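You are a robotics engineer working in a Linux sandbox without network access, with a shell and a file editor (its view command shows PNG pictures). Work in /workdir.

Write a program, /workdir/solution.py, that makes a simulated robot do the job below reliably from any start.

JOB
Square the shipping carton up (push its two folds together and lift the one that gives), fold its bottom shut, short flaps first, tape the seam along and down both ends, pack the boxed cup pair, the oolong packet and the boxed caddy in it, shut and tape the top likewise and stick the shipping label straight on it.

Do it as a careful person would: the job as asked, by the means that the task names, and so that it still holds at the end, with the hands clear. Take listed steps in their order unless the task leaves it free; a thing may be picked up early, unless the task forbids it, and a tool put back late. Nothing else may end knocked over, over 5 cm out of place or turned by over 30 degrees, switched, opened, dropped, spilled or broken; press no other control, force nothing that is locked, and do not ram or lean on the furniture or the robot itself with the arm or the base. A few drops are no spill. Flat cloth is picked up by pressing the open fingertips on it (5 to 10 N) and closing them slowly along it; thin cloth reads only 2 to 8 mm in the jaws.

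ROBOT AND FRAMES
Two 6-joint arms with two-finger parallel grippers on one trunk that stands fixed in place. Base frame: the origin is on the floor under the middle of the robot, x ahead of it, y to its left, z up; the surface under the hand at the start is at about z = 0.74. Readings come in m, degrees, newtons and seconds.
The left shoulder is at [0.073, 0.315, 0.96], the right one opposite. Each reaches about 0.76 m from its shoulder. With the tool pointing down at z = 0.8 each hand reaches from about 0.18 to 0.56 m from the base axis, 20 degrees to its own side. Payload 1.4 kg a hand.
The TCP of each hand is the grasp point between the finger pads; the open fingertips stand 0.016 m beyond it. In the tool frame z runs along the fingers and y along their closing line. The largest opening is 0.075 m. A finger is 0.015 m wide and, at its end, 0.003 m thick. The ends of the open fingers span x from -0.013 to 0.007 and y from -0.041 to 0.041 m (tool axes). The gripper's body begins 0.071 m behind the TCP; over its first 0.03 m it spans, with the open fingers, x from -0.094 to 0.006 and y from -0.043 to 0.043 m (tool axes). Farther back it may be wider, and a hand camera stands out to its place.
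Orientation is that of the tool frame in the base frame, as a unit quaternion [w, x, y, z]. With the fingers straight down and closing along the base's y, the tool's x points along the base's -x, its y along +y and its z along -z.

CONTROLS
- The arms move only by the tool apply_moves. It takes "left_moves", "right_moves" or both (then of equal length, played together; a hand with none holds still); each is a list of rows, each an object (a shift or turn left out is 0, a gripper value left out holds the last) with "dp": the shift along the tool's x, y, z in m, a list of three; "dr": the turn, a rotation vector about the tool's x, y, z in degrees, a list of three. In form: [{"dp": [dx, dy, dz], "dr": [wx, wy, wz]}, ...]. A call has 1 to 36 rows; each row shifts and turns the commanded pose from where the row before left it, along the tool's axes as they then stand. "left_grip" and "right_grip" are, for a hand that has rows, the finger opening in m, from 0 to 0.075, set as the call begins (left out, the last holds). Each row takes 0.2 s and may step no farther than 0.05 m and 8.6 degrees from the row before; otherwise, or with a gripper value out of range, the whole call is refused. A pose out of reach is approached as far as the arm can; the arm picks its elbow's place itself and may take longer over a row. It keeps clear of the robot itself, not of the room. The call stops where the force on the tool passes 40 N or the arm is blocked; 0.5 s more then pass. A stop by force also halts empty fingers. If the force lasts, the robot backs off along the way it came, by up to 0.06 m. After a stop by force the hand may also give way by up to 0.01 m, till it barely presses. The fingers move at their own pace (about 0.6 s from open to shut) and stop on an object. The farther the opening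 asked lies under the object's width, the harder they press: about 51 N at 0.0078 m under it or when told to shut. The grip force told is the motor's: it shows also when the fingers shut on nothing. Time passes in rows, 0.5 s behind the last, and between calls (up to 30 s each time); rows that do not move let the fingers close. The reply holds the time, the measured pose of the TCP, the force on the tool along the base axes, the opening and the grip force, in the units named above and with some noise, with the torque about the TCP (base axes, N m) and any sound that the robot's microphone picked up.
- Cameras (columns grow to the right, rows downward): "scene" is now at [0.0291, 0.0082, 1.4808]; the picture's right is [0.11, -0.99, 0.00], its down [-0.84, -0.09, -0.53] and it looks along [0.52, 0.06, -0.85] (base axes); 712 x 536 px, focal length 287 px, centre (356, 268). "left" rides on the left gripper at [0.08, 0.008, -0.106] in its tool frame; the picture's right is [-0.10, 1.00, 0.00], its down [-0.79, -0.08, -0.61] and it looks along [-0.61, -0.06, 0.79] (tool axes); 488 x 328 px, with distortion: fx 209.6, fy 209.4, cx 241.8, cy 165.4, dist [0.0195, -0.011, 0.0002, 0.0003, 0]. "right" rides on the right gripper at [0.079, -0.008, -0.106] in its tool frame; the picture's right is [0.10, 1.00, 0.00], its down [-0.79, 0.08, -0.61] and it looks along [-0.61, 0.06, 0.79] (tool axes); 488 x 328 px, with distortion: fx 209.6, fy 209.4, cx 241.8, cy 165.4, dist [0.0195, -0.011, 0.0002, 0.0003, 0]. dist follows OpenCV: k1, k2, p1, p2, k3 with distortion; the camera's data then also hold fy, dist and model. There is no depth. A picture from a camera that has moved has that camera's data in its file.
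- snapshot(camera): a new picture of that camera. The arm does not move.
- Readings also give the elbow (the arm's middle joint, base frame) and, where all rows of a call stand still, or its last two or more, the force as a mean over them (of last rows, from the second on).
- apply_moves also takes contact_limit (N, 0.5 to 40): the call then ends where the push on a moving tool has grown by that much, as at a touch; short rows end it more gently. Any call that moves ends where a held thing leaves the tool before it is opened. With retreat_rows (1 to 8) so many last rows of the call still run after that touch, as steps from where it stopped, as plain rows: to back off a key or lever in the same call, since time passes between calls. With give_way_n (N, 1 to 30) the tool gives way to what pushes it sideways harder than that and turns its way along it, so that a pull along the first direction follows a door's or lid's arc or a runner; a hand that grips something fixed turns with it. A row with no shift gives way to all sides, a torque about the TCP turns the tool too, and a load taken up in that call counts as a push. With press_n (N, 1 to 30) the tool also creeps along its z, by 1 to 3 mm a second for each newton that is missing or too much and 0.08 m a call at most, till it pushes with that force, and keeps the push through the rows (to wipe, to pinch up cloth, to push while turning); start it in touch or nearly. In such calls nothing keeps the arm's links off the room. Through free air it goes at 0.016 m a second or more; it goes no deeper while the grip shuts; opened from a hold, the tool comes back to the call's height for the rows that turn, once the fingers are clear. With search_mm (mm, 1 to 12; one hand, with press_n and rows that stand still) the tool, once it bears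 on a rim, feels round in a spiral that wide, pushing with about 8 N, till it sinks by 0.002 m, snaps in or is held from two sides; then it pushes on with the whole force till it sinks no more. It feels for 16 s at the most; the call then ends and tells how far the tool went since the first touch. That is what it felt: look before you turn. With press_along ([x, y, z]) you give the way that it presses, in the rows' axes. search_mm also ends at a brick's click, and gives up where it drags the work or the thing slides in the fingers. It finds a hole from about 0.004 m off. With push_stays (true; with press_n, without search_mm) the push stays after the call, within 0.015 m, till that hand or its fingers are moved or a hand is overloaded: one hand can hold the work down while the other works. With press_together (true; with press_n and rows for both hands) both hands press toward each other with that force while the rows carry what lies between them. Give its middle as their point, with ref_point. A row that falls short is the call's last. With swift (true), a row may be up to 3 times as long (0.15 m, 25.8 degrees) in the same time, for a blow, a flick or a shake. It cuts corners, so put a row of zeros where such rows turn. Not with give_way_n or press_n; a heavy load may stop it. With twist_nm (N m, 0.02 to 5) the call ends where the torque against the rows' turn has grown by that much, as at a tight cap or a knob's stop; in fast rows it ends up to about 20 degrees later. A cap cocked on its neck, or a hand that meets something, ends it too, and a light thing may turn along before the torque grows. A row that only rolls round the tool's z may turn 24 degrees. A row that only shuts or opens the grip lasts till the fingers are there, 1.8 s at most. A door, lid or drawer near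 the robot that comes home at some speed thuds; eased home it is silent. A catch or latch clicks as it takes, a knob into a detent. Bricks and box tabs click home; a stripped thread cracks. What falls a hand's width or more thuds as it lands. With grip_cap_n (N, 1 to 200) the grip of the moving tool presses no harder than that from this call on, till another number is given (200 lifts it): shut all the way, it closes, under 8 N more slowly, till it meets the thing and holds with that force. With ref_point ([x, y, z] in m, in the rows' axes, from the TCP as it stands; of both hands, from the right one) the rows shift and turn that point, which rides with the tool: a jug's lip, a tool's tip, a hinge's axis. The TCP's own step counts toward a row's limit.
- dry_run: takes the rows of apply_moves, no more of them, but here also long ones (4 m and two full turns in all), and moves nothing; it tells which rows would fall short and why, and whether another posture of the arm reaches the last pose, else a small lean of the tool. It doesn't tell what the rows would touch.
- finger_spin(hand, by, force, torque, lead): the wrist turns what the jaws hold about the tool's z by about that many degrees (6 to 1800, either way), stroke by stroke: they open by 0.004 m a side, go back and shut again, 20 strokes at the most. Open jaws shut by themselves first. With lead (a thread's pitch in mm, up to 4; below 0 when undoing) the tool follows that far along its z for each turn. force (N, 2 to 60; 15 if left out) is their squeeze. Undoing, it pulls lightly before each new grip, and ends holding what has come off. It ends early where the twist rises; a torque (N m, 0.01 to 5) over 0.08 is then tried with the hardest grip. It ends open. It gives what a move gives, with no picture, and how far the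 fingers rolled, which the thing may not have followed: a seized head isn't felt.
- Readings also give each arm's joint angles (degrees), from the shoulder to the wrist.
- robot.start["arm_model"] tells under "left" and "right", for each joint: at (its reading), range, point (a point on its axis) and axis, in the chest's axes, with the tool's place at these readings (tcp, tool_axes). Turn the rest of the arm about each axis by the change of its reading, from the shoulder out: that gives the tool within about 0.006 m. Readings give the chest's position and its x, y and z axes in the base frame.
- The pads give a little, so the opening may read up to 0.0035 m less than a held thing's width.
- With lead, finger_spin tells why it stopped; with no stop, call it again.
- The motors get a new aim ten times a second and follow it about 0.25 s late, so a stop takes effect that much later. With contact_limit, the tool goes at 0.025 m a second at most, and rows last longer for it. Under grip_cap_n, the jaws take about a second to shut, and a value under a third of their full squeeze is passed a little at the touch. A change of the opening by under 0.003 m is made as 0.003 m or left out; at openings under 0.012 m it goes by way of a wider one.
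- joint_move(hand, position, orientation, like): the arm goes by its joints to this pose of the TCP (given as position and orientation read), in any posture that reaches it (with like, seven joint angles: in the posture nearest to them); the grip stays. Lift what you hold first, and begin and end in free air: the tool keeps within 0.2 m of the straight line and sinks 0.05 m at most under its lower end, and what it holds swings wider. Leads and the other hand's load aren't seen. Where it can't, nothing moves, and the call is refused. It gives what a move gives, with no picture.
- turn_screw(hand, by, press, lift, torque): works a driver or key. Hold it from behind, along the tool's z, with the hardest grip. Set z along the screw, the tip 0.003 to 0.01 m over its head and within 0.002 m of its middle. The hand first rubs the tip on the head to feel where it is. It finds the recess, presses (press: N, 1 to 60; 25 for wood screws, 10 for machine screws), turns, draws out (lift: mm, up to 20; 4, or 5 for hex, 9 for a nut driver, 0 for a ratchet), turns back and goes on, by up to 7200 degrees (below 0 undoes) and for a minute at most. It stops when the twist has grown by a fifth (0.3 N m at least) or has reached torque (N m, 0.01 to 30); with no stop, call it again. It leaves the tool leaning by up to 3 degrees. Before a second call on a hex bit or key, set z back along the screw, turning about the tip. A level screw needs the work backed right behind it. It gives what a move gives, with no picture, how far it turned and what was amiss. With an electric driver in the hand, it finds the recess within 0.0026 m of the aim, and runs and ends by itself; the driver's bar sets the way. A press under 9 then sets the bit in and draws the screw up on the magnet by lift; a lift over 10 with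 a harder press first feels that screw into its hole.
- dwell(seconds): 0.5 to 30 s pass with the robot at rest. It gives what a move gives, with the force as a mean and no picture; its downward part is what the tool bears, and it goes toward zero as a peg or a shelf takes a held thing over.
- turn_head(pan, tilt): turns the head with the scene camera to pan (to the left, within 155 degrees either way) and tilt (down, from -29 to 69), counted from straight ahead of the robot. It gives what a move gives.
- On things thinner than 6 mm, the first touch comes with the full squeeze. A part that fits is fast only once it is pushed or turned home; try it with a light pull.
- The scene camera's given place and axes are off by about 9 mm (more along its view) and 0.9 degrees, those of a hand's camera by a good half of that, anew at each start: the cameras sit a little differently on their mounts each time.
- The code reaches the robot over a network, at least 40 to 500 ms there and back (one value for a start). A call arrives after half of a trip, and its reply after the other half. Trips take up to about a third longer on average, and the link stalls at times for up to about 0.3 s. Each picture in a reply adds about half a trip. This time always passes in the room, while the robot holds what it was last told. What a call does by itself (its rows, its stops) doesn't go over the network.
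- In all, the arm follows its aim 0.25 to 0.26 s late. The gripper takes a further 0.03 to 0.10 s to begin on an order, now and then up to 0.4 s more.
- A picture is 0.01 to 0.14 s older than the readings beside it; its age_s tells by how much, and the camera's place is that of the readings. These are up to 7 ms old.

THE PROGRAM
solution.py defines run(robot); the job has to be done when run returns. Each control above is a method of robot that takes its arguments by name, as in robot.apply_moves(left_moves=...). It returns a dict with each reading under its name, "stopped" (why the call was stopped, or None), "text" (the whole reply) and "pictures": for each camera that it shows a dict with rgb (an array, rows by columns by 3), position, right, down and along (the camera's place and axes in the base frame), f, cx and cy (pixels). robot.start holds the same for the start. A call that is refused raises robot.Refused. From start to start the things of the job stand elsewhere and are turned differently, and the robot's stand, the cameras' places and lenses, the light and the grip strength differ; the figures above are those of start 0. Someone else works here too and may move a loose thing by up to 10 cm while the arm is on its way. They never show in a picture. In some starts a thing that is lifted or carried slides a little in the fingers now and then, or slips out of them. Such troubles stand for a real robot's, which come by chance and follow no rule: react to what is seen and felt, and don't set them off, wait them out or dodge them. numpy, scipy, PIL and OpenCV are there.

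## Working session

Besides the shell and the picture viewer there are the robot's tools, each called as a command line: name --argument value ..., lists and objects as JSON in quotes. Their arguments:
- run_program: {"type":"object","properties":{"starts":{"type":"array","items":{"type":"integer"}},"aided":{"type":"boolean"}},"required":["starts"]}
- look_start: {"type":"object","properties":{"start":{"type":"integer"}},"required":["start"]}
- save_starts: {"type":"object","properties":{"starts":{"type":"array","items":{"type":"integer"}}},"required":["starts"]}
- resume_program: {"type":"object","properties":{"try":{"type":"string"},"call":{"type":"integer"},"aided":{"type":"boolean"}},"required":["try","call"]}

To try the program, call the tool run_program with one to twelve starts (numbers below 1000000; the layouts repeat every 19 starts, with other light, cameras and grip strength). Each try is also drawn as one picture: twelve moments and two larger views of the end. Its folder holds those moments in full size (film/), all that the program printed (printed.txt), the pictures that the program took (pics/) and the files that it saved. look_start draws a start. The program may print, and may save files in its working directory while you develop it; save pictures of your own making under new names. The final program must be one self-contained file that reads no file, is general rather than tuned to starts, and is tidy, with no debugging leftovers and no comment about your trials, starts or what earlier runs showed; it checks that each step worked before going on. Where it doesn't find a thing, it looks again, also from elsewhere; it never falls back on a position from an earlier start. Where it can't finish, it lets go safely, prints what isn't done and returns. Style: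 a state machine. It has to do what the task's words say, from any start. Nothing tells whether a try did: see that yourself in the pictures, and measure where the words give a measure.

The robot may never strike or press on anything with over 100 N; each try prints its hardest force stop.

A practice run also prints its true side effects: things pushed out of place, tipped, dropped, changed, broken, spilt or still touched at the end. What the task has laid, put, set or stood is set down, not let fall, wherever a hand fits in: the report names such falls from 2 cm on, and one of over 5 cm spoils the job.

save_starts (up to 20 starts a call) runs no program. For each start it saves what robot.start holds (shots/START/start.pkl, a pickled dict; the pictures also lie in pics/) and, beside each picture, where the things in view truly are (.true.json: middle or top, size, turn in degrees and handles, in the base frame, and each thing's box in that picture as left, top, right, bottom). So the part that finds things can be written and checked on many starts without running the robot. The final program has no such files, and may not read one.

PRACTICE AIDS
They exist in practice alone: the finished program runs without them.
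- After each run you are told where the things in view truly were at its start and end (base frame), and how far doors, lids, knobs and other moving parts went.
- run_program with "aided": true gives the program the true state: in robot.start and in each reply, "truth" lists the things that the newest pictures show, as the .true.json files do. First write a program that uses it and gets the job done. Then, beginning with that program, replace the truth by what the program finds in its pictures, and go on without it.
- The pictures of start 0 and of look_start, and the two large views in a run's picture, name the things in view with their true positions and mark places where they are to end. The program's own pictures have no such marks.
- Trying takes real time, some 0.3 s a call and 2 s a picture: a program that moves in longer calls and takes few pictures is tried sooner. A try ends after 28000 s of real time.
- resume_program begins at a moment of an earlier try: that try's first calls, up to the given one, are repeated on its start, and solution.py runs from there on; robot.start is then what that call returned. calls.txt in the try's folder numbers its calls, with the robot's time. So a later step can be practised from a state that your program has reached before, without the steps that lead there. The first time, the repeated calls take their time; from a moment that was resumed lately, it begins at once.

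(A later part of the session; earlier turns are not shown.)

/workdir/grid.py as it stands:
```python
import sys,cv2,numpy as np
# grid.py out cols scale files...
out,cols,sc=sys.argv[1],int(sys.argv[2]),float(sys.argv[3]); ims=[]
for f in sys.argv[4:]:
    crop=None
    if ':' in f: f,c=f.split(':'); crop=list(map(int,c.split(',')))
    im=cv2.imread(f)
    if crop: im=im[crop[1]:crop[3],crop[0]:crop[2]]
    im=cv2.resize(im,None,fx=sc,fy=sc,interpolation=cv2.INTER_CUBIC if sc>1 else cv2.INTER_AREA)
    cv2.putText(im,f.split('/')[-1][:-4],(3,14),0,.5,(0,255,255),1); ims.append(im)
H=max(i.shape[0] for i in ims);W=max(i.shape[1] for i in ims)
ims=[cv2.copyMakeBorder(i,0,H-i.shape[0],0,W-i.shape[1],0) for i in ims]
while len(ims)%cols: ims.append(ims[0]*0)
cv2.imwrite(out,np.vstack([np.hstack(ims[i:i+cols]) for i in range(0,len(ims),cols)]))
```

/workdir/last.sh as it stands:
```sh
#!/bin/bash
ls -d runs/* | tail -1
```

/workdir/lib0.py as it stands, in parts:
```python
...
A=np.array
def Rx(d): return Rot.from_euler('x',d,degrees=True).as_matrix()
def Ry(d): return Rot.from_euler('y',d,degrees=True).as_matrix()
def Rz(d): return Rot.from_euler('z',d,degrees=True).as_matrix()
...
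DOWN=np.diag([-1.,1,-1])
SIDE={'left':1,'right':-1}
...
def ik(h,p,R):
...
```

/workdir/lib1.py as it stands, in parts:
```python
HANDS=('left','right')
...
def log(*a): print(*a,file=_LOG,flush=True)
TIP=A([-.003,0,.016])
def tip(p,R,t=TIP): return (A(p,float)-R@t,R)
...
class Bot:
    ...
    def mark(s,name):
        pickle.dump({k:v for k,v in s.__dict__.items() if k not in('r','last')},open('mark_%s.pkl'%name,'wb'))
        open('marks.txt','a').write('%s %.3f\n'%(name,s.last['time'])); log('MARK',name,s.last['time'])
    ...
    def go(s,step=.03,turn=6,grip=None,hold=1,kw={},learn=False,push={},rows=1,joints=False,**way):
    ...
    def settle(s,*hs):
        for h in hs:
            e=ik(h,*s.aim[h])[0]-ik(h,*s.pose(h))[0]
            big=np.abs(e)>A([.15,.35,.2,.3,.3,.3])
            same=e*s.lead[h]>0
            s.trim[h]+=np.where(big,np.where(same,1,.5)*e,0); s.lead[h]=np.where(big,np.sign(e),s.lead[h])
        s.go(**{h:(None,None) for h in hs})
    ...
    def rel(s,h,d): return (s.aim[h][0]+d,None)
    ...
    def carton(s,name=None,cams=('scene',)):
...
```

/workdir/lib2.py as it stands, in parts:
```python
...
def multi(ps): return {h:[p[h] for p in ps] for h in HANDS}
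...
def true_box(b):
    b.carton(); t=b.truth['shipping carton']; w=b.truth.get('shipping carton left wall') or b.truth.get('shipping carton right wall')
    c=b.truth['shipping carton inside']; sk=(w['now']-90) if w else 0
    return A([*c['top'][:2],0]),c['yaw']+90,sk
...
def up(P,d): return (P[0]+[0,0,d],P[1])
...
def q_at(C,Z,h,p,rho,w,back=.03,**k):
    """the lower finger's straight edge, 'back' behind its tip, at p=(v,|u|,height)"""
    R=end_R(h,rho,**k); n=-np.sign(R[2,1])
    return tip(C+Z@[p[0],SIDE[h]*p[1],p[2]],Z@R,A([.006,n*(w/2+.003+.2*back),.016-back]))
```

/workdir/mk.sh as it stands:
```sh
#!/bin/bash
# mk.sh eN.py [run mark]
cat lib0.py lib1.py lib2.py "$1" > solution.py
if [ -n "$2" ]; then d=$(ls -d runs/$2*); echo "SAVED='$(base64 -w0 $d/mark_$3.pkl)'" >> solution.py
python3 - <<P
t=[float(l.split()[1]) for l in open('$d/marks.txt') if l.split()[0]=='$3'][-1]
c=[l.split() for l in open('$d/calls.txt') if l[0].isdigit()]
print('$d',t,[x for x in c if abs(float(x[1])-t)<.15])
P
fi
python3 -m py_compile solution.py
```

resume_program --try "015_start2" --call 60 --aided true

```text
start 2: the program ran to its end; ended at 103 s after 39 calls; force stops 0; side effects: pc carton left bottom is still touched; picture: runs/028_start2/film.png
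truly, at the start (base frame, m): shipping carton middle [0.451, 0.109, 0.742], turned -90.0 degrees; boxed cup pair middle [0.312, 0.384, 0.759], turned -35.0 degrees; shipping carton inside top [0.408, 0.109, 0.813], turned -90.0 degrees; oolong packet middle [0.453, 0.318, 0.757], turned 132.0 degrees; boxed caddy middle [0.554, 0.417, 0.76], turned -129.0 degrees; shipping label middle [0.628, -0.335, 0.815], turned -90.0 degrees; shipping carton back bottom flap middle [0.366, -0.03, 0.751], turned to 0.0 degrees (shut 90.0, open 0.0); millstone lid middle [0.345, 0.51, 0.752], turned 90.0 degrees; shipping carton back wall middle [0.45, -0.031, 0.751], turned to 178.0 degrees (shut 90.0, open 0.0); shipping carton front bottom flap middle [0.367, 0.109, 0.742], turned to 0.0 degrees (shut 90.0, open 0.0); millstone bowl middle [0.475, 0.524, 0.771], turned -30.0 degrees; shipping carton left bottom flap middle [0.371, 0.14, 0.748], turned to 0.0 degrees (shut 90.0, open 0.0); shipping carton left wall middle [0.451, 0.139, 0.748], turned to 2.0 degrees (shut 90.0, open 0.0); infuser basket middle [0.335, 0.6, 0.758], turned 90.0 degrees; shipping carton back top flap middle [0.534, -0.031, 0.751], turned to 0.0 degrees (shut 90.0, open 0.0); shipping carton left top flap middle [0.531, 0.139, 0.748], turned to 0.0 degrees (shut 90.0, open 0.0)
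truly, at the end (base frame, m): shipping carton middle [0.39, 0.102, 0.869], turned -93.0 degrees; boxed cup pair middle [0.312, 0.384, 0.759], turned -35.0 degrees; oolong packet middle [0.453, 0.318, 0.757], turned 132.0 degrees; boxed caddy middle [0.554, 0.417, 0.76], turned -129.0 degrees; shipping label middle [0.628, -0.335, 0.815], turned -90.0 degrees; shipping carton front bottom flap middle [0.406, 0.107, 0.949], turned to 23.6 degrees (shut 90.0, open 0.0); shipping carton left bottom flap middle [0.466, 0.166, 0.91], turned to 84.7 degrees (shut 90.0, open 0.0); shipping carton left wall middle [0.467, 0.198, 0.86], turned to 88.9 degrees (shut 90.0, open 0.0); shipping carton right bottom flap middle [0.46, 0.034, 0.923], turned to 80.3 degrees (shut 90.0, open 0.0); shipping carton right wall middle [0.456, -0.005, 0.875], turned to 88.9 degrees (shut 90.0, open 0.0); shipping carton back bottom flap middle [0.536, 0.098, 0.95], turned to -0.8 degrees (shut 90.0, open 0.0); shipping carton back wall middle [0.533, 0.091, 0.866], turned to 91.1 degrees (shut 90.0, open 0.0); shipping carton front top flap middle [0.388, 0.096, 0.786], turned to 1.2 degrees (shut 90.0, open 0.0); shipping carton left top flap middle [0.465, 0.191, 0.78], turned to 1.0 degrees (shut 90.0, open 0.0); shipping carton right top flap middle [0.453, -0.011, 0.796], turned to -0.0 degrees (shut 90.0, open 0.0); red tape gun middle [0.422, -0.293, 0.769], turned -2.0 degrees
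truly, parts that move: shipping carton back bottom flap turns from 90 (shut) to 0 (open) degrees: 0 at the start, -0.9 to 0 on the way, -0.8 at the end; shipping carton back wall turns from 90 (shut) to 0 (open) degrees: 178 at the start, 91.1 to 178 on the way, 91.1 at the end; shipping carton front bottom flap turns from 90 (shut) to 0 (open) degrees: 0 at the start, -0.9 to 52.1 on the way, 23.6 at the end; shipping carton left bottom flap turns from 90 (shut) to 0 (open) degrees: 0 at the start, 0 to 106.2 on the way, 84.7 at the end; shipping carton left wall turns from 90 (shut) to 0 (open) degrees: 2 at the start, 2 to 88.9 on the way, 88.9 at the end; shipping carton back top flap turns from 90 (shut) to 0 (open) degrees: 0 at the start, 0 to 9 on the way, 9 at the end; shipping carton left top flap turns from 90 (shut) to 0 (open) degrees: 0 at the start, 0 to 1.1 on the way, 1 at the end; shipping carton right wall turns from 90 (shut) to 0 (open) degrees: 86.1 at the start, 86.1 to 88.9 on the way, 88.9 at the end
```

```bash
cd /workdir && d=$(./last.sh); cut -c1-170 $d/log.txt | head -60; c=210,150,500,360; python3 grid.py tmp/a.png 4 1.2 $d/{c,d45,d85,e}_s.png:$c $d/{c,d45,d85,e}_l.png:100,50,390,260
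```

```text
   CARTON None front c [0.358, 0.029, 0.859] yaw -92.0 tilt 90 |in [0.43, 0.027, 0.901] -92.0 | btf=0 bw=93 fbf=0 ftf=0 lbf=0 ltf=1 lw=86 rbf=0 rtf=0 rw=86
[0.43  0.027 0.   ] -2.0 -3.9000000000000057
t75.0 l [0.3763 0.169  0.9797] e [3 3 1] [-0.5 -0.   0.4] F [ 1.9  1.3 -0.2] w 0.0749
t75.0 r [ 0.3661 -0.1195  0.9815] e [ 3 -2  3] [ 0.2 -0.5 -0.4] F [ 3.  -0.2  0.3] w 0.0749
t76.2 l [0.3737 0.1667 0.9794] e [0 0 0] [-0.1 -0.6  0. ] F [ 2.2  2.  -0.6] w 0.0749
t76.2 r [ 0.3648 -0.118   0.9804] e [1 0 1] [-0.1 -0.6  0. ] F [ 2.2 -0.2  0.2] w 0.0749
   CARTON a front c [0.358, 0.029, 0.859] yaw -92.0 tilt 90 |in [0.43, 0.027, 0.901] -92.0 | bbf=0 btf=0 bw=93 fbf=0 ftf=0 lbf=0 ltf=1 lw=86 rbf=0 rtf=0 rw=86
t79.2 l [0.3687 0.0889 0.9588] e [-2  2  1] [0.1 0.7 0.6] F [-2.   5.3  3.4] w 0.0749
t79.2 r [ 0.3701 -0.0409  0.956 ] e [ 4 -3 -2] [-0.6 -0.1 -1.1] F [ 0.1 -4.3  2.8] w 0.0749
   CARTON b front c [0.364, 0.029, 0.859] yaw -93.0 tilt 90 |in [0.435, 0.025, 0.901] -93.0 | bbf=0 btf=3 bw=93 fbf=0 ftf=0 lbf=53 lw=86 rbf=51 rw=86
t81.3 l [0.3689 0.086  0.913 ] e [ 2 -1  2] [-0.3 -2.1 -0.1] F [-0.7  1.8  6.9] w 0.0745
t81.3 r [ 0.3669 -0.0367  0.9099] e [ 4  1 -1] [-0.2 -2.3  0. ] F [0.1 0.4 6.1] w 0.0749
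   CARTON c front c [0.362, 0.029, 0.859] yaw -93.0 tilt 90 |in [0.433, 0.025, 0.901] -93.0 | bbf=0 btf=0 bw=92 fbf=0 ftf=2 lbf=106 lw=87 rbf=107 rw=87
MARK a 81.3
t83.0 l [0.3801 0.0821 0.9224] e [ 3 -2  2] [-0.3 -2.6 -0.2] F [-1.3  0.1  5.3] w 0.0665
t83.0 r [ 0.3774 -0.0347  0.9197] e [4 1 0] [-0.1 -2.9  0.4] F [-2.9 -1.6  5.5] w 0.0669
   CARTON d30 front c [0.363, 0.029, 0.859] yaw -93.0 tilt 90 |in [0.435, 0.025, 0.901] -93.0 | bbf=0 btf=3 bw=92 fbf=4 ftf=-1 lbf=102 ltf=1 lw=87 rbf=103 rtf=0 rw=87
t84.7 l [0.3942 0.0808 0.9249] e [ 2 -3  3] [-0.5 -4.  -0.8] F [-3.1 -1.2  5.8] w 0.0502
t84.7 r [ 0.3907 -0.034   0.9231] e [3 3 1] [ 0.3 -3.3  1.1] F [-3.3 -1.7  5.8] w 0.0498
   CARTON d45 front c [0.371, 0.029, 0.859] yaw -93.0 tilt 90 | bbf=0 bw=92 fbf=22 ftf=0 lbf=99 ltf=1 lw=87 rbf=99 rtf=0 rw=87
t86.3 l [0.4001 0.0796 0.9235] e [-4 -6  4] [-1.3 -2.3 -1.8] F [-4.6 -1.5  6.3] w 0.0315
t86.3 r [ 0.3983 -0.0335  0.9225] e [-2  6  3] [ 0.7 -1.3  1.4] F [-2.4  0.5  6.6] w 0.0327
   CARTON d60 front c [0.379, 0.029, 0.859] yaw -92.0 tilt 90 | bbf=0 bw=92 fbf=38 ftf=-3 lbf=95 ltf=1 lw=87 rbf=96 rtf=0 rw=87
t88.0 l [0.402  0.0793 0.9219] e [-10  -9   7] [-2.8 -2.8 -3.5] F [-5.2 -1.   5.9] w 0.0209
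t88.0 r [ 0.3995 -0.034   0.9204] e [-8  8  6] [ 2.1 -2.7  3.9] F [-2.   1.1  6.1] w 0.0209
   CARTON d72 front c [0.379, 0.028, 0.859] yaw -92.0 tilt 90 | bbf=0 bw=92 fbf=51 ftf=-2 lbf=92 ltf=1 lw=87 rbf=93 rtf=0 rw=87
t90.2 l [0.4112 0.0799 0.9356] e [ -6 -10  26] [ -8.1 -10.6  -7.1] F [-3.7  3.6  7.6] w 0.0133
t90.2 r [ 0.4087 -0.0363  0.934 ] e [-4  8 24] [  6.9 -12.6   8.8] F [ 1.8 -2.7  5.6] w 0.0129
   CARTON d85 front c [0.382, 0.028, 0.875] yaw -92.0 tilt 97 | bbf=0 bw=92 fbf=52 ftf=-1 lbf=92 ltf=1 lw=87 rbf=88 rtf=0 rw=87
MARK b 90.2
t100.5 l [0.4026 0.076  0.9436] e [-3 -6 10] [-1.9 -0.9 -1. ] F [ 2.8 -2.4  0.3] w 0.0547
t100.5 r [ 0.4013 -0.0296  0.9418] e [0 6 8] [ 1.5 -1.   0.9] F [1.7 1.8 1. ] w 0.0547
   CARTON None front c [0.389, 0.029, 0.859] yaw -92.0 tilt 90 | bbf=0 bw=92 fbf=28 ftf=2 lbf=87 ltf=1 lw=87 rbf=88 rtf=0 rw=87
t102.9 l [0.4081 0.1521 0.9513] e [ 0  0 -5] [ 0.9 -0.8 -0.1] F [-3.  -1.4 -0.7] w 0.0551
t102.9 r [ 0.3994 -0.1044  0.9531] e [ 1  1 -3] [-0.1 -0.1  0. ] F [-0.1  0.7 -1. ] w 0.0547
   CARTON e front c [0.39, 0.102, 0.869] yaw -93.0 tilt 91 |in [0.463, 0.101, 0.91] -93.0 | bbf=0 bw=91 fbf=23 ftf=1 lbf=84 ltf=1 lw=88 rbf=80 rtf=0 rw=88
MARK c 102.9
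```

View /workdir/tmp/a.png

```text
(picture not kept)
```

```bash
cd /workdir && ./last.sh && tail -12 lib2.py | cut -c1-160
```

```text
runs/028_start2
    b.go(step=.01,right=up(on(F2,*MIR),.03),push={'right':[0,0,4.5]})
    b.go(right=up(on(F2,*MIR),.15))
UPR=A([[0,0,-1],[0,-1,0],[-1,0,0.]])
def gun_at(p,lean=0,Z=np.eye(3)): return on((A(p,float),Z@Rx(-lean)@UPR),*MIR)
def end_R(h,rho,dl=18,fw=8):
    """tool pointing in along the seam, dl down, fw forward; camera down, rolled rho toward the robot"""
    sg=SIDE[h]; z=Rz(sg*fw)@Rx(sg*dl)@A([0,-sg,0.]); c=A([-math.sin(math.radians(rho)),0,-math.cos(math.radians(rho))])
    x=unit(c-z*(c@z)); return np.column_stack([x,np.cross(z,x),z])
def q_at(C,Z,h,p,rho,w,back=.03,**k):
    """the lower finger's straight edge, 'back' behind its tip, at p=(v,|u|,height)"""
    R=end_R(h,rho,**k); n=-np.sign(R[2,1])
    return tip(C+Z@[p[0],SIDE[h]*p[1],p[2]],Z@R,A([.006,n*(w/2+.003+.2*back),.016-back]))
```

```bash
cd /workdir && cat >> lib2.py <<'E'
def flap_at(C,Z,h,side,a,u,s,r=.057,off=.006,phi=0):
    """closed tips on the long flap on 'side' (+1 far) bent by a"""
    sg=SIDE[h]; a=math.radians(a)
    return tip(C+Z@[side*(.072-r*math.sin(a)+off*math.cos(a)),u,.004+r*math.cos(a)+off*math.sin(a)*.5],Z@Rx(-sg*s)@Rz(-sg*phi)@DOWN)
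def close_flaps(b,C,Z):
    S=lambda p,rho,w,back=.04: q_at(C,Z,'right',p,rho,w,back,fw=5,dl=20)
    H=lambda p,back=.04: q_at(C,Z,'left',(p[0]+.02,p[1],p[2]),0,0,back,fw=5,dl=20)
    Q=lambda p,rho,w,back=.04: {'left':H(p,back),'right':S(p,rho,w,back)}
    both=lambda F: {h:Z@[F[0],SIDE[h]*F[1],F[2]] for h in HANDS}
    V=-.024
    b.go(joints=True,grip={'left':0,'right':.075},**multi([{h:b.rel(h,[0,SIDE[h]*.02,.02]) for h in HANDS},Q((V,.135,.058),10,.075,0)])); b.settle(*HANDS); b.carton('a')
    b.go(step=.01,**multi([Q((V,.1,.058),10,.075,0),Q((V,.075,.054),10,.075,0),Q((V,.055,.037),10,.075,0)]),push=both((0,-2,-1))); b.carton('b')
    b.go(step=.01,**multi([Q((V,.052,.012),10,.075,0),Q((V,.1,.0),15,.075)]),push=both((0,0,-8))); b.carton('c')
    for rho,w in((30,.067),(45,.05),(58,.034),(66,.024)):
        b.go(rows=3,right=S((V,.1,.0),rho,w),grip={'right':w}); b.carton('d%d'%rho)
    b.mark('a')
    b.go(step=.012,left=[H((V+.015,.105,.03)),H((V+.03,.13,.09))],push={'left':[0,0,0]}); b.carton('e')
    F=lambda a,**k: flap_at(C,Z,'left',1,a,0,52,**k)
    b.go(joints=True,left=[up(F(-15),.05),F(-15)]); b.settle('left'); b.carton('f')
    for aa,f in(((5,25),(-2.5,-1)),((40,55),(-2,-2)),((70,85),(0,-3)),((92,),(0,-7))):
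        b.go(step=.012,left=[F(a) for a in aa],push={'left':Z@[f[0],0,f[1]]}); b.carton('g%d'%aa[-1])
    b.mark('b')
    b.go(rows=3,right=S((V-.01,.1,.004),35,.07),grip={'right':.07},push={'right':[0,0,0]}); b.carton()
    b.go(step=.012,right=[S((V-.01,.12,.02),30,.07),S((V-.01,.165,.04),30,.07)]); b.carton('h')
    N=lambda a,**k: flap_at(C,Z,'right',-1,a,-.06,50,phi=90,**k)
    b.go(joints=True,grip={'right':0},right=[up(N(-10),.03),N(-10)]); b.settle('right'); b.carton('i')
    for aa,f in(((15,35),(2,-1)),((55,75),(1,-3)),((92,),(0,-5))):
        b.go(step=.012,right=[N(a) for a in aa],push={'right':Z@[f[0],0,f[1]]}); b.carton('j%d'%aa[-1])
    b.r.dwell(seconds=8); b.mark('c')
    b.go(step=.012,left=[F(a) for a in(70,45,30)],right=[N(a) for a in(70,45,30)],push=both((0,0,0))); b.carton('k')
    b.go(**{h:b.rel(h,[0,SIDE[h]*.12,.06]) for h in HANDS}); b.carton('l'); b.mark('d')
E
cat > e18.py <<'E'
def run(robot):
    b=Bot(robot)
    C2,yaw,sk=true_box(b); log(C2,yaw,sk); Z=Rz(yaw); C=C2+[0,0,.903]+Z@[0,.07*math.radians(sk),0]
    close_flaps(b,C,Z)
E
./mk.sh e18.py 015 b
```

```text
runs/015_start2 68.0 [['59', '68.0', 's', 'apply_moves'], ['60', '68.1', 's', 'snapshot']]
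```

resume_program --try "015_start2" --call 60 --aided true

```text
start 2: the program crashed; ended at 90 s after 18 calls; force stops 0; side effects: pc carton left bottom is still touched; pc carton right bottom is still touched; pc carton front bottom is still touched; picture: runs/029_start2/film.png
truly, at the start (base frame, m): shipping carton middle [0.451, 0.109, 0.742], turned -90.0 degrees; boxed cup pair middle [0.312, 0.384, 0.759], turned -35.0 degrees; shipping carton inside top [0.408, 0.109, 0.813], turned -90.0 degrees; oolong packet middle [0.453, 0.318, 0.757], turned 132.0 degrees; boxed caddy middle [0.554, 0.417, 0.76], turned -129.0 degrees; shipping label middle [0.628, -0.335, 0.815], turned -90.0 degrees; shipping carton back bottom flap middle [0.366, -0.03, 0.751], turned to 0.0 degrees (shut 90.0, open 0.0); millstone lid middle [0.345, 0.51, 0.752], turned 90.0 degrees; shipping carton back wall middle [0.45, -0.031, 0.751], turned to 178.0 degrees (shut 90.0, open 0.0); shipping carton front bottom flap middle [0.367, 0.109, 0.742], turned to 0.0 degrees (shut 90.0, open 0.0); millstone bowl middle [0.475, 0.524, 0.771], turned -30.0 degrees; shipping carton left bottom flap middle [0.371, 0.14, 0.748], turned to 0.0 degrees (shut 90.0, open 0.0); shipping carton left wall middle [0.451, 0.139, 0.748], turned to 2.0 degrees (shut 90.0, open 0.0); infuser basket middle [0.335, 0.6, 0.758], turned 90.0 degrees; shipping carton back top flap middle [0.534, -0.031, 0.751], turned to 0.0 degrees (shut 90.0, open 0.0); shipping carton left top flap middle [0.531, 0.139, 0.748], turned to 0.0 degrees (shut 90.0, open 0.0)
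truly, at the end (base frame, m): shipping carton middle [0.378, 0.028, 0.859], turned -88.0 degrees; boxed cup pair middle [0.312, 0.384, 0.759], turned -35.0 degrees; oolong packet middle [0.453, 0.318, 0.757], turned 132.0 degrees; boxed caddy middle [0.554, 0.417, 0.76], turned -129.0 degrees; shipping label middle [0.628, -0.335, 0.815], turned -90.0 degrees; shipping carton left bottom flap middle [0.448, 0.098, 0.899], turned to 96.5 degrees (shut 90.0, open 0.0); shipping carton front bottom flap middle [0.401, 0.029, 0.935], turned to 38.8 degrees (shut 90.0, open 0.0); shipping carton left wall middle [0.446, 0.134, 0.859], turned to 90.3 degrees (shut 90.0, open 0.0); shipping carton right bottom flap middle [0.453, -0.034, 0.901], turned to 94.6 degrees (shut 90.0, open 0.0); shipping carton right wall middle [0.455, -0.07, 0.859], turned to 90.3 degrees (shut 90.0, open 0.0); shipping carton back bottom flap middle [0.523, 0.035, 0.943], turned to -1.3 degrees (shut 90.0, open 0.0); shipping carton back wall middle [0.522, 0.035, 0.859], turned to 89.7 degrees (shut 90.0, open 0.0); shipping carton left top flap middle [0.446, 0.133, 0.779], turned to 1.1 degrees (shut 90.0, open 0.0); shipping carton front top flap middle [0.378, 0.028, 0.776], turned to -0.1 degrees (shut 90.0, open 0.0); shipping carton right top flap middle [0.454, -0.07, 0.779], turned to -0.0 degrees (shut 90.0, open 0.0); carton leaflet middle [0.656, 0.065, 0.886], turned -84.0 degrees
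truly, parts that move: shipping carton back bottom flap turns from 90 (shut) to 0 (open) degrees: 0 at the start, -1.5 to 0 on the way, -1.3 at the end; shipping carton back wall turns from 90 (shut) to 0 (open) degrees: 178 at the start, 89.7 to 178 on the way, 89.7 at the end; shipping carton front bottom flap turns from 90 (shut) to 0 (open) degrees: 0 at the start, -1.5 to 38.8 on the way, 38.8 at the end; shipping carton left bottom flap turns from 90 (shut) to 0 (open) degrees: 0 at the start, 0 to 110.1 on the way, 96.5 at the end; shipping carton left wall turns from 90 (shut) to 0 (open) degrees: 2 at the start, 2 to 90.3 on the way, 90.3 at the end; shipping carton back top flap turns from 90 (shut) to 0 (open) degrees: 0 at the start, 0 to 2.6 on the way, 2.3 at the end; shipping carton left top flap turns from 90 (shut) to 0 (open) degrees: 0 at the start, 0 to 1.1 on the way, 1.1 at the end; shipping carton right wall turns from 90 (shut) to 0 (open) degrees: 86.1 at the start, 85.6 to 90.3 on the way, 90.3 at the end
Traceback (most recent call last):
  File "solution.py", line 307, in run
    close_flaps(b,C,Z)
    ~~~~~~~~~~~^^^^^^^
  File "solution.py", line 291, in close_flaps
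    b.go(joints=True,left=[up(F(-15),.05),F(-15)]); b.settle('left'); b.carton('f')
    ~~~~^^^^^^^^^^^^^^^^^^^^^^^^^^^^^^^^^^^^^^^^^^
  File "solution.py", line 174, in go
    r=s.play(paths,grip,push,hold,**kw)
  File "solution.py", line 135, in play
    if m<-1.5: raise RuntimeError('IK %s %d %s %s %.1f'%(h,k,path[k][0],q,m))
               ^^^^^^^^^^^^^^^^^^^^^^^^^^^^^^^^^^^^^^^^^^^^^^^^^^^^^^^^^^^^^^
RuntimeError: IK left 14 [0.51   0.04   1.0087] [14.7984 64.5956 13.7608 83.6674 38.1562 11.9781] -4.1
```

```bash
cd /workdir && d=$(./last.sh); cut -c1-170 $d/log.txt | sed 's/front c.*tilt//; s/ ltf=[-0-9]*//; s/ rtf=[-0-9]*//; s/ bw=[0-9]*//; s/ rw=[0-9]*//' | head -70; c=210,130,500,360; python3 grid.py tmp/a.png 4 1.2 $d/{c,d66,f,g55,g92,h,j92,l}_s.png:$c
```

```text
   CARTON None  90 |in [0.43, 0.027, 0.901] -92.0 | btf=0 fbf=0 ftf=0 lbf=0 lw=86 rbf=0
[0.43  0.027 0.   ] -2.0 -3.9000000000000057
t75.4 l [0.4342 0.1725 0.9712] e [ 4  2 -1] [-0.6 -0.   0.6] F [ 2.9  1.6 -0.1] w 0.0
t75.4 r [ 0.3635 -0.1189  0.9806] e [ 2 -1  2] [-0.1 -0.3 -0.4] F [ 2.5 -0.1  0.1] w 0.0749
t76.4 l [0.4294 0.1702 0.9731] e [0 0 1] [ 0.1 -0.6 -0.2] F [ 2.7  1.3 -0.8] w 0.0
t76.4 r [ 0.3636 -0.119   0.9803] e [ 2 -1  1] [-0.2 -0.6 -0.4] F [ 1.9 -0.9 -0.1] w 0.0749
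   CARTON a  90 |in [0.43, 0.027, 0.901] -92.0 | bbf=0 fbf=0 ftf=0 lbf=0 lw=86 rbf=0
t79.3 l [0.4259 0.0949 0.9526] e [-1  5  1] [0.2 0.5 0.9] F [0.2 4.9 2.7] w 0.0
t79.3 r [ 0.3703 -0.0403  0.9578] e [ 6 -3  0] [-0.2 -0.7 -1.4] F [ 0.7 -3.9  1.9] w 0.0749
   CARTON b  90 |in [0.437, 0.029, 0.901] -94.0 | bbf=-1 btf=2 fbf=-1 ftf=0 lbf=52 lw=85 rbf=47
t81.4 l [0.4217 0.0937 0.9001] e [-9 -4  0] [-0.3  0.9 -0.9] F [-2.  -1.5  9.9] w 0.0
t81.4 r [ 0.3663 -0.0401  0.9099] e [ 5  2 -3] [-0.3 -3.   0.2] F [0.8 2.  7.2] w 0.0745
   CARTON c  90 |in [0.436, 0.027, 0.901] -94.0 | bbf=-1 fbf=-1 ftf=0 lbf=109 lw=87 rbf=107
t82.9 r [ 0.3749 -0.039   0.9199] e [ 3  2 -1] [-0.2 -2.6  0.9] F [-3.8 -0.8  8.3] w 0.0665
   CARTON d30  90 |in [0.437, 0.026, 0.901] -95.0 | bbf=-1 fbf=3 ftf=-1 lbf=109 lw=88 rbf=104
t85.2 r [ 0.3825 -0.0373  0.9234] e [-3  4  0] [ 0.7 -1.7  2.3] F [-4.1  0.4  9.4] w 0.0498
   CARTON d45  90 | bbf=-1 fbf=16 ftf=-3 lbf=109 lw=87 rbf=100
t86.6 r [ 0.3854 -0.035   0.9248] e [-11   9   5] [ 1.9 -4.8  5.4] F [-8.5 -0.8  9.6] w 0.0353
   CARTON d58  90 | bbf=-1 fbf=19 ftf=-4 lbf=110 lw=87 rbf=94
t88.6 r [ 0.3916 -0.0341  0.9227] e [-11  12   6] [ 2.6 -8.7  7.3] F [-9.1 -0.8  8.1] w 0.0262
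   CARTON d66  90 | bbf=-1 fbf=31 ftf=0 lbf=109 lw=87 rbf=92
MARK a 88.6
  >> stopped in row 3 (right hand): the held thing left the tool; the commanded pose is now the measured one
t90.4 l [0.4364 0.1025 0.9152] e [0 0 0] [0. 0. 0.] F [-0.9 -0.1  1.7] w 0.0
   CARTON e  90 | bbf=-1 fbf=38 ftf=0 lbf=96 lw=90 rbf=94[ WARN:0@0.030] global loadsave.cpp:275 findDecoder imread_('runs/029_start2/f_s.png'): can't open/read file: check file path/integrity
Traceback (most recent call last):
  File "/workdir/grid.py", line 8, in <module>
    if crop: im=im[crop[1]:crop[3],crop[0]:crop[2]]
                ~~^^^^^^^^^^^^^^^^^^^^^^^^^^^^^^^^^
TypeError: 'NoneType' object is not subscriptable
```

View /workdir/tmp/a.png

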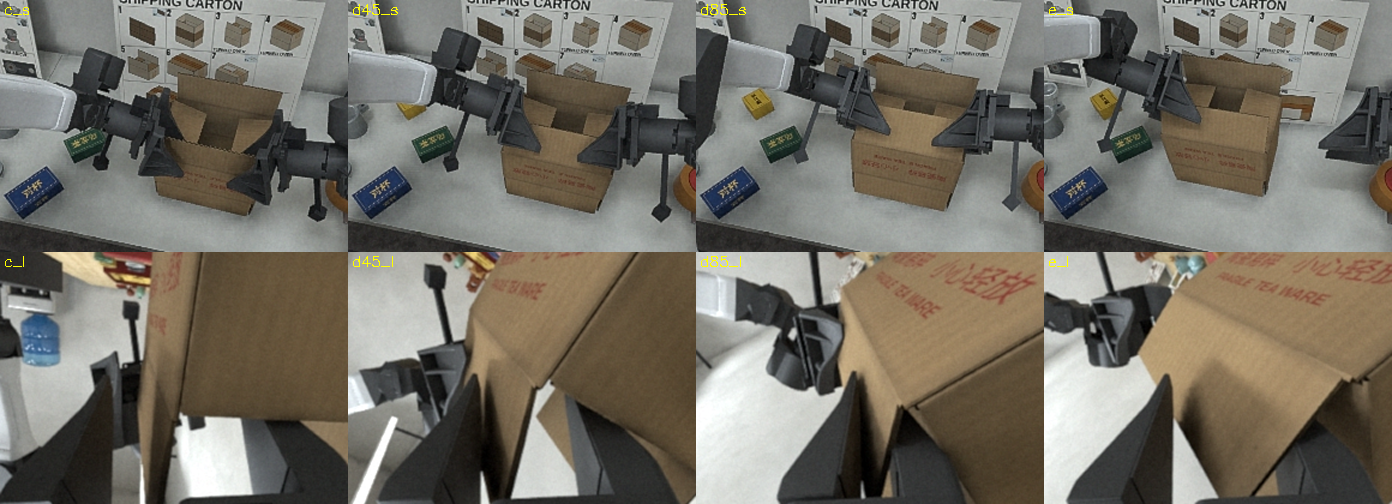

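```bash
cd /workdir && d=$(./last.sh); c=250,170,470,330; python3 grid.py tmp/a.png 3 2.2 $d/{d45,d66,e}_s.png:$c; sed -i 's/    im=cv2.imread(f)/    im=cv2.imread(f)\n    if im is None: continue/' grid.py
```

```text
(no output)
```

View /workdir/tmp/a.png

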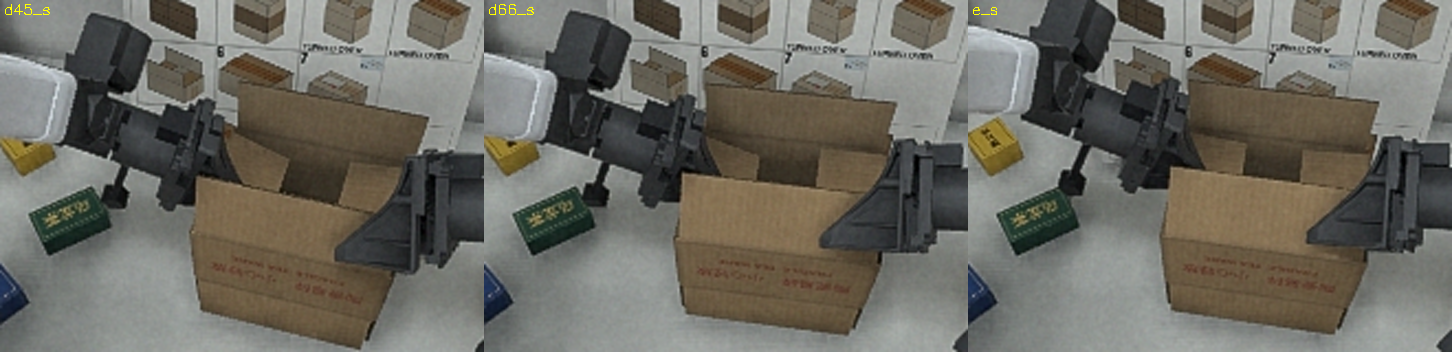

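```bash
cd /workdir && python3 - <<'E'
exec(open('/workdir/lib0.py').read()); TIP=A([-.003,0,.016])
def tip(p,R,t=TIP): return (A(p,float)-R@t,R)
exec(open('/workdir/lib2.py').read())
for x,z in((.51,1.0),(.545,.97),(.545,1.0),(.57,.97)):
  for y in(0,.05):
    print(x,y,z,*['s%d t%d:%d'%(s,t,ik('left',*tip([x,y,z],Ry(-t)@Rx(-s)@DOWN))[1]) for s in(50,60,70) for t in(0,15,30)])
E
```

```text
0.51 0 1.0 s50 t0:-6 s50 t15:34 s50 t30:50 s60 t0:16 s60 t15:35 s60 t30:39 s70 t0:22 s70 t15:25 s70 t30:28
0.51 0.05 1.0 s50 t0:-1 s50 t15:35 s50 t30:46 s60 t0:16 s60 t15:32 s60 t30:35 s70 t0:19 s70 t15:22 s70 t30:24
0.545 0 0.97 s50 t0:-26 s50 t15:16 s50 t30:49 s60 t0:-6 s60 t15:29 s60 t30:38 s70 t0:16 s70 t15:25 s70 t30:28
0.545 0.05 0.97 s50 t0:-21 s50 t15:22 s50 t30:45 s60 t0:-5 s60 t15:32 s60 t30:34 s70 t0:12 s70 t15:21 s70 t30:23
0.545 0 1.0 s50 t0:-38 s50 t15:3 s50 t30:47 s60 t0:-16 s60 t15:18 s60 t30:38 s70 t0:7 s70 t15:25 s70 t30:28
0.545 0.05 1.0 s50 t0:-33 s50 t15:9 s50 t30:45 s60 t0:-16 s60 t15:21 s60 t30:34 s70 t0:2 s70 t15:21 s70 t30:23
0.57 0 0.97 s50 t0:-49 s50 t15:-6 s50 t30:38 s60 t0:-30 s60 t15:6 s60 t30:38 s70 t0:-8 s70 t15:19 s70 t30:27
0.57 0.05 0.97 s50 t0:-45 s50 t15:0 s50 t30:45 s60 t0:-29 s60 t15:8 s60 t30:34 s70 t0:-12 s70 t15:17 s70 t30:23
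```

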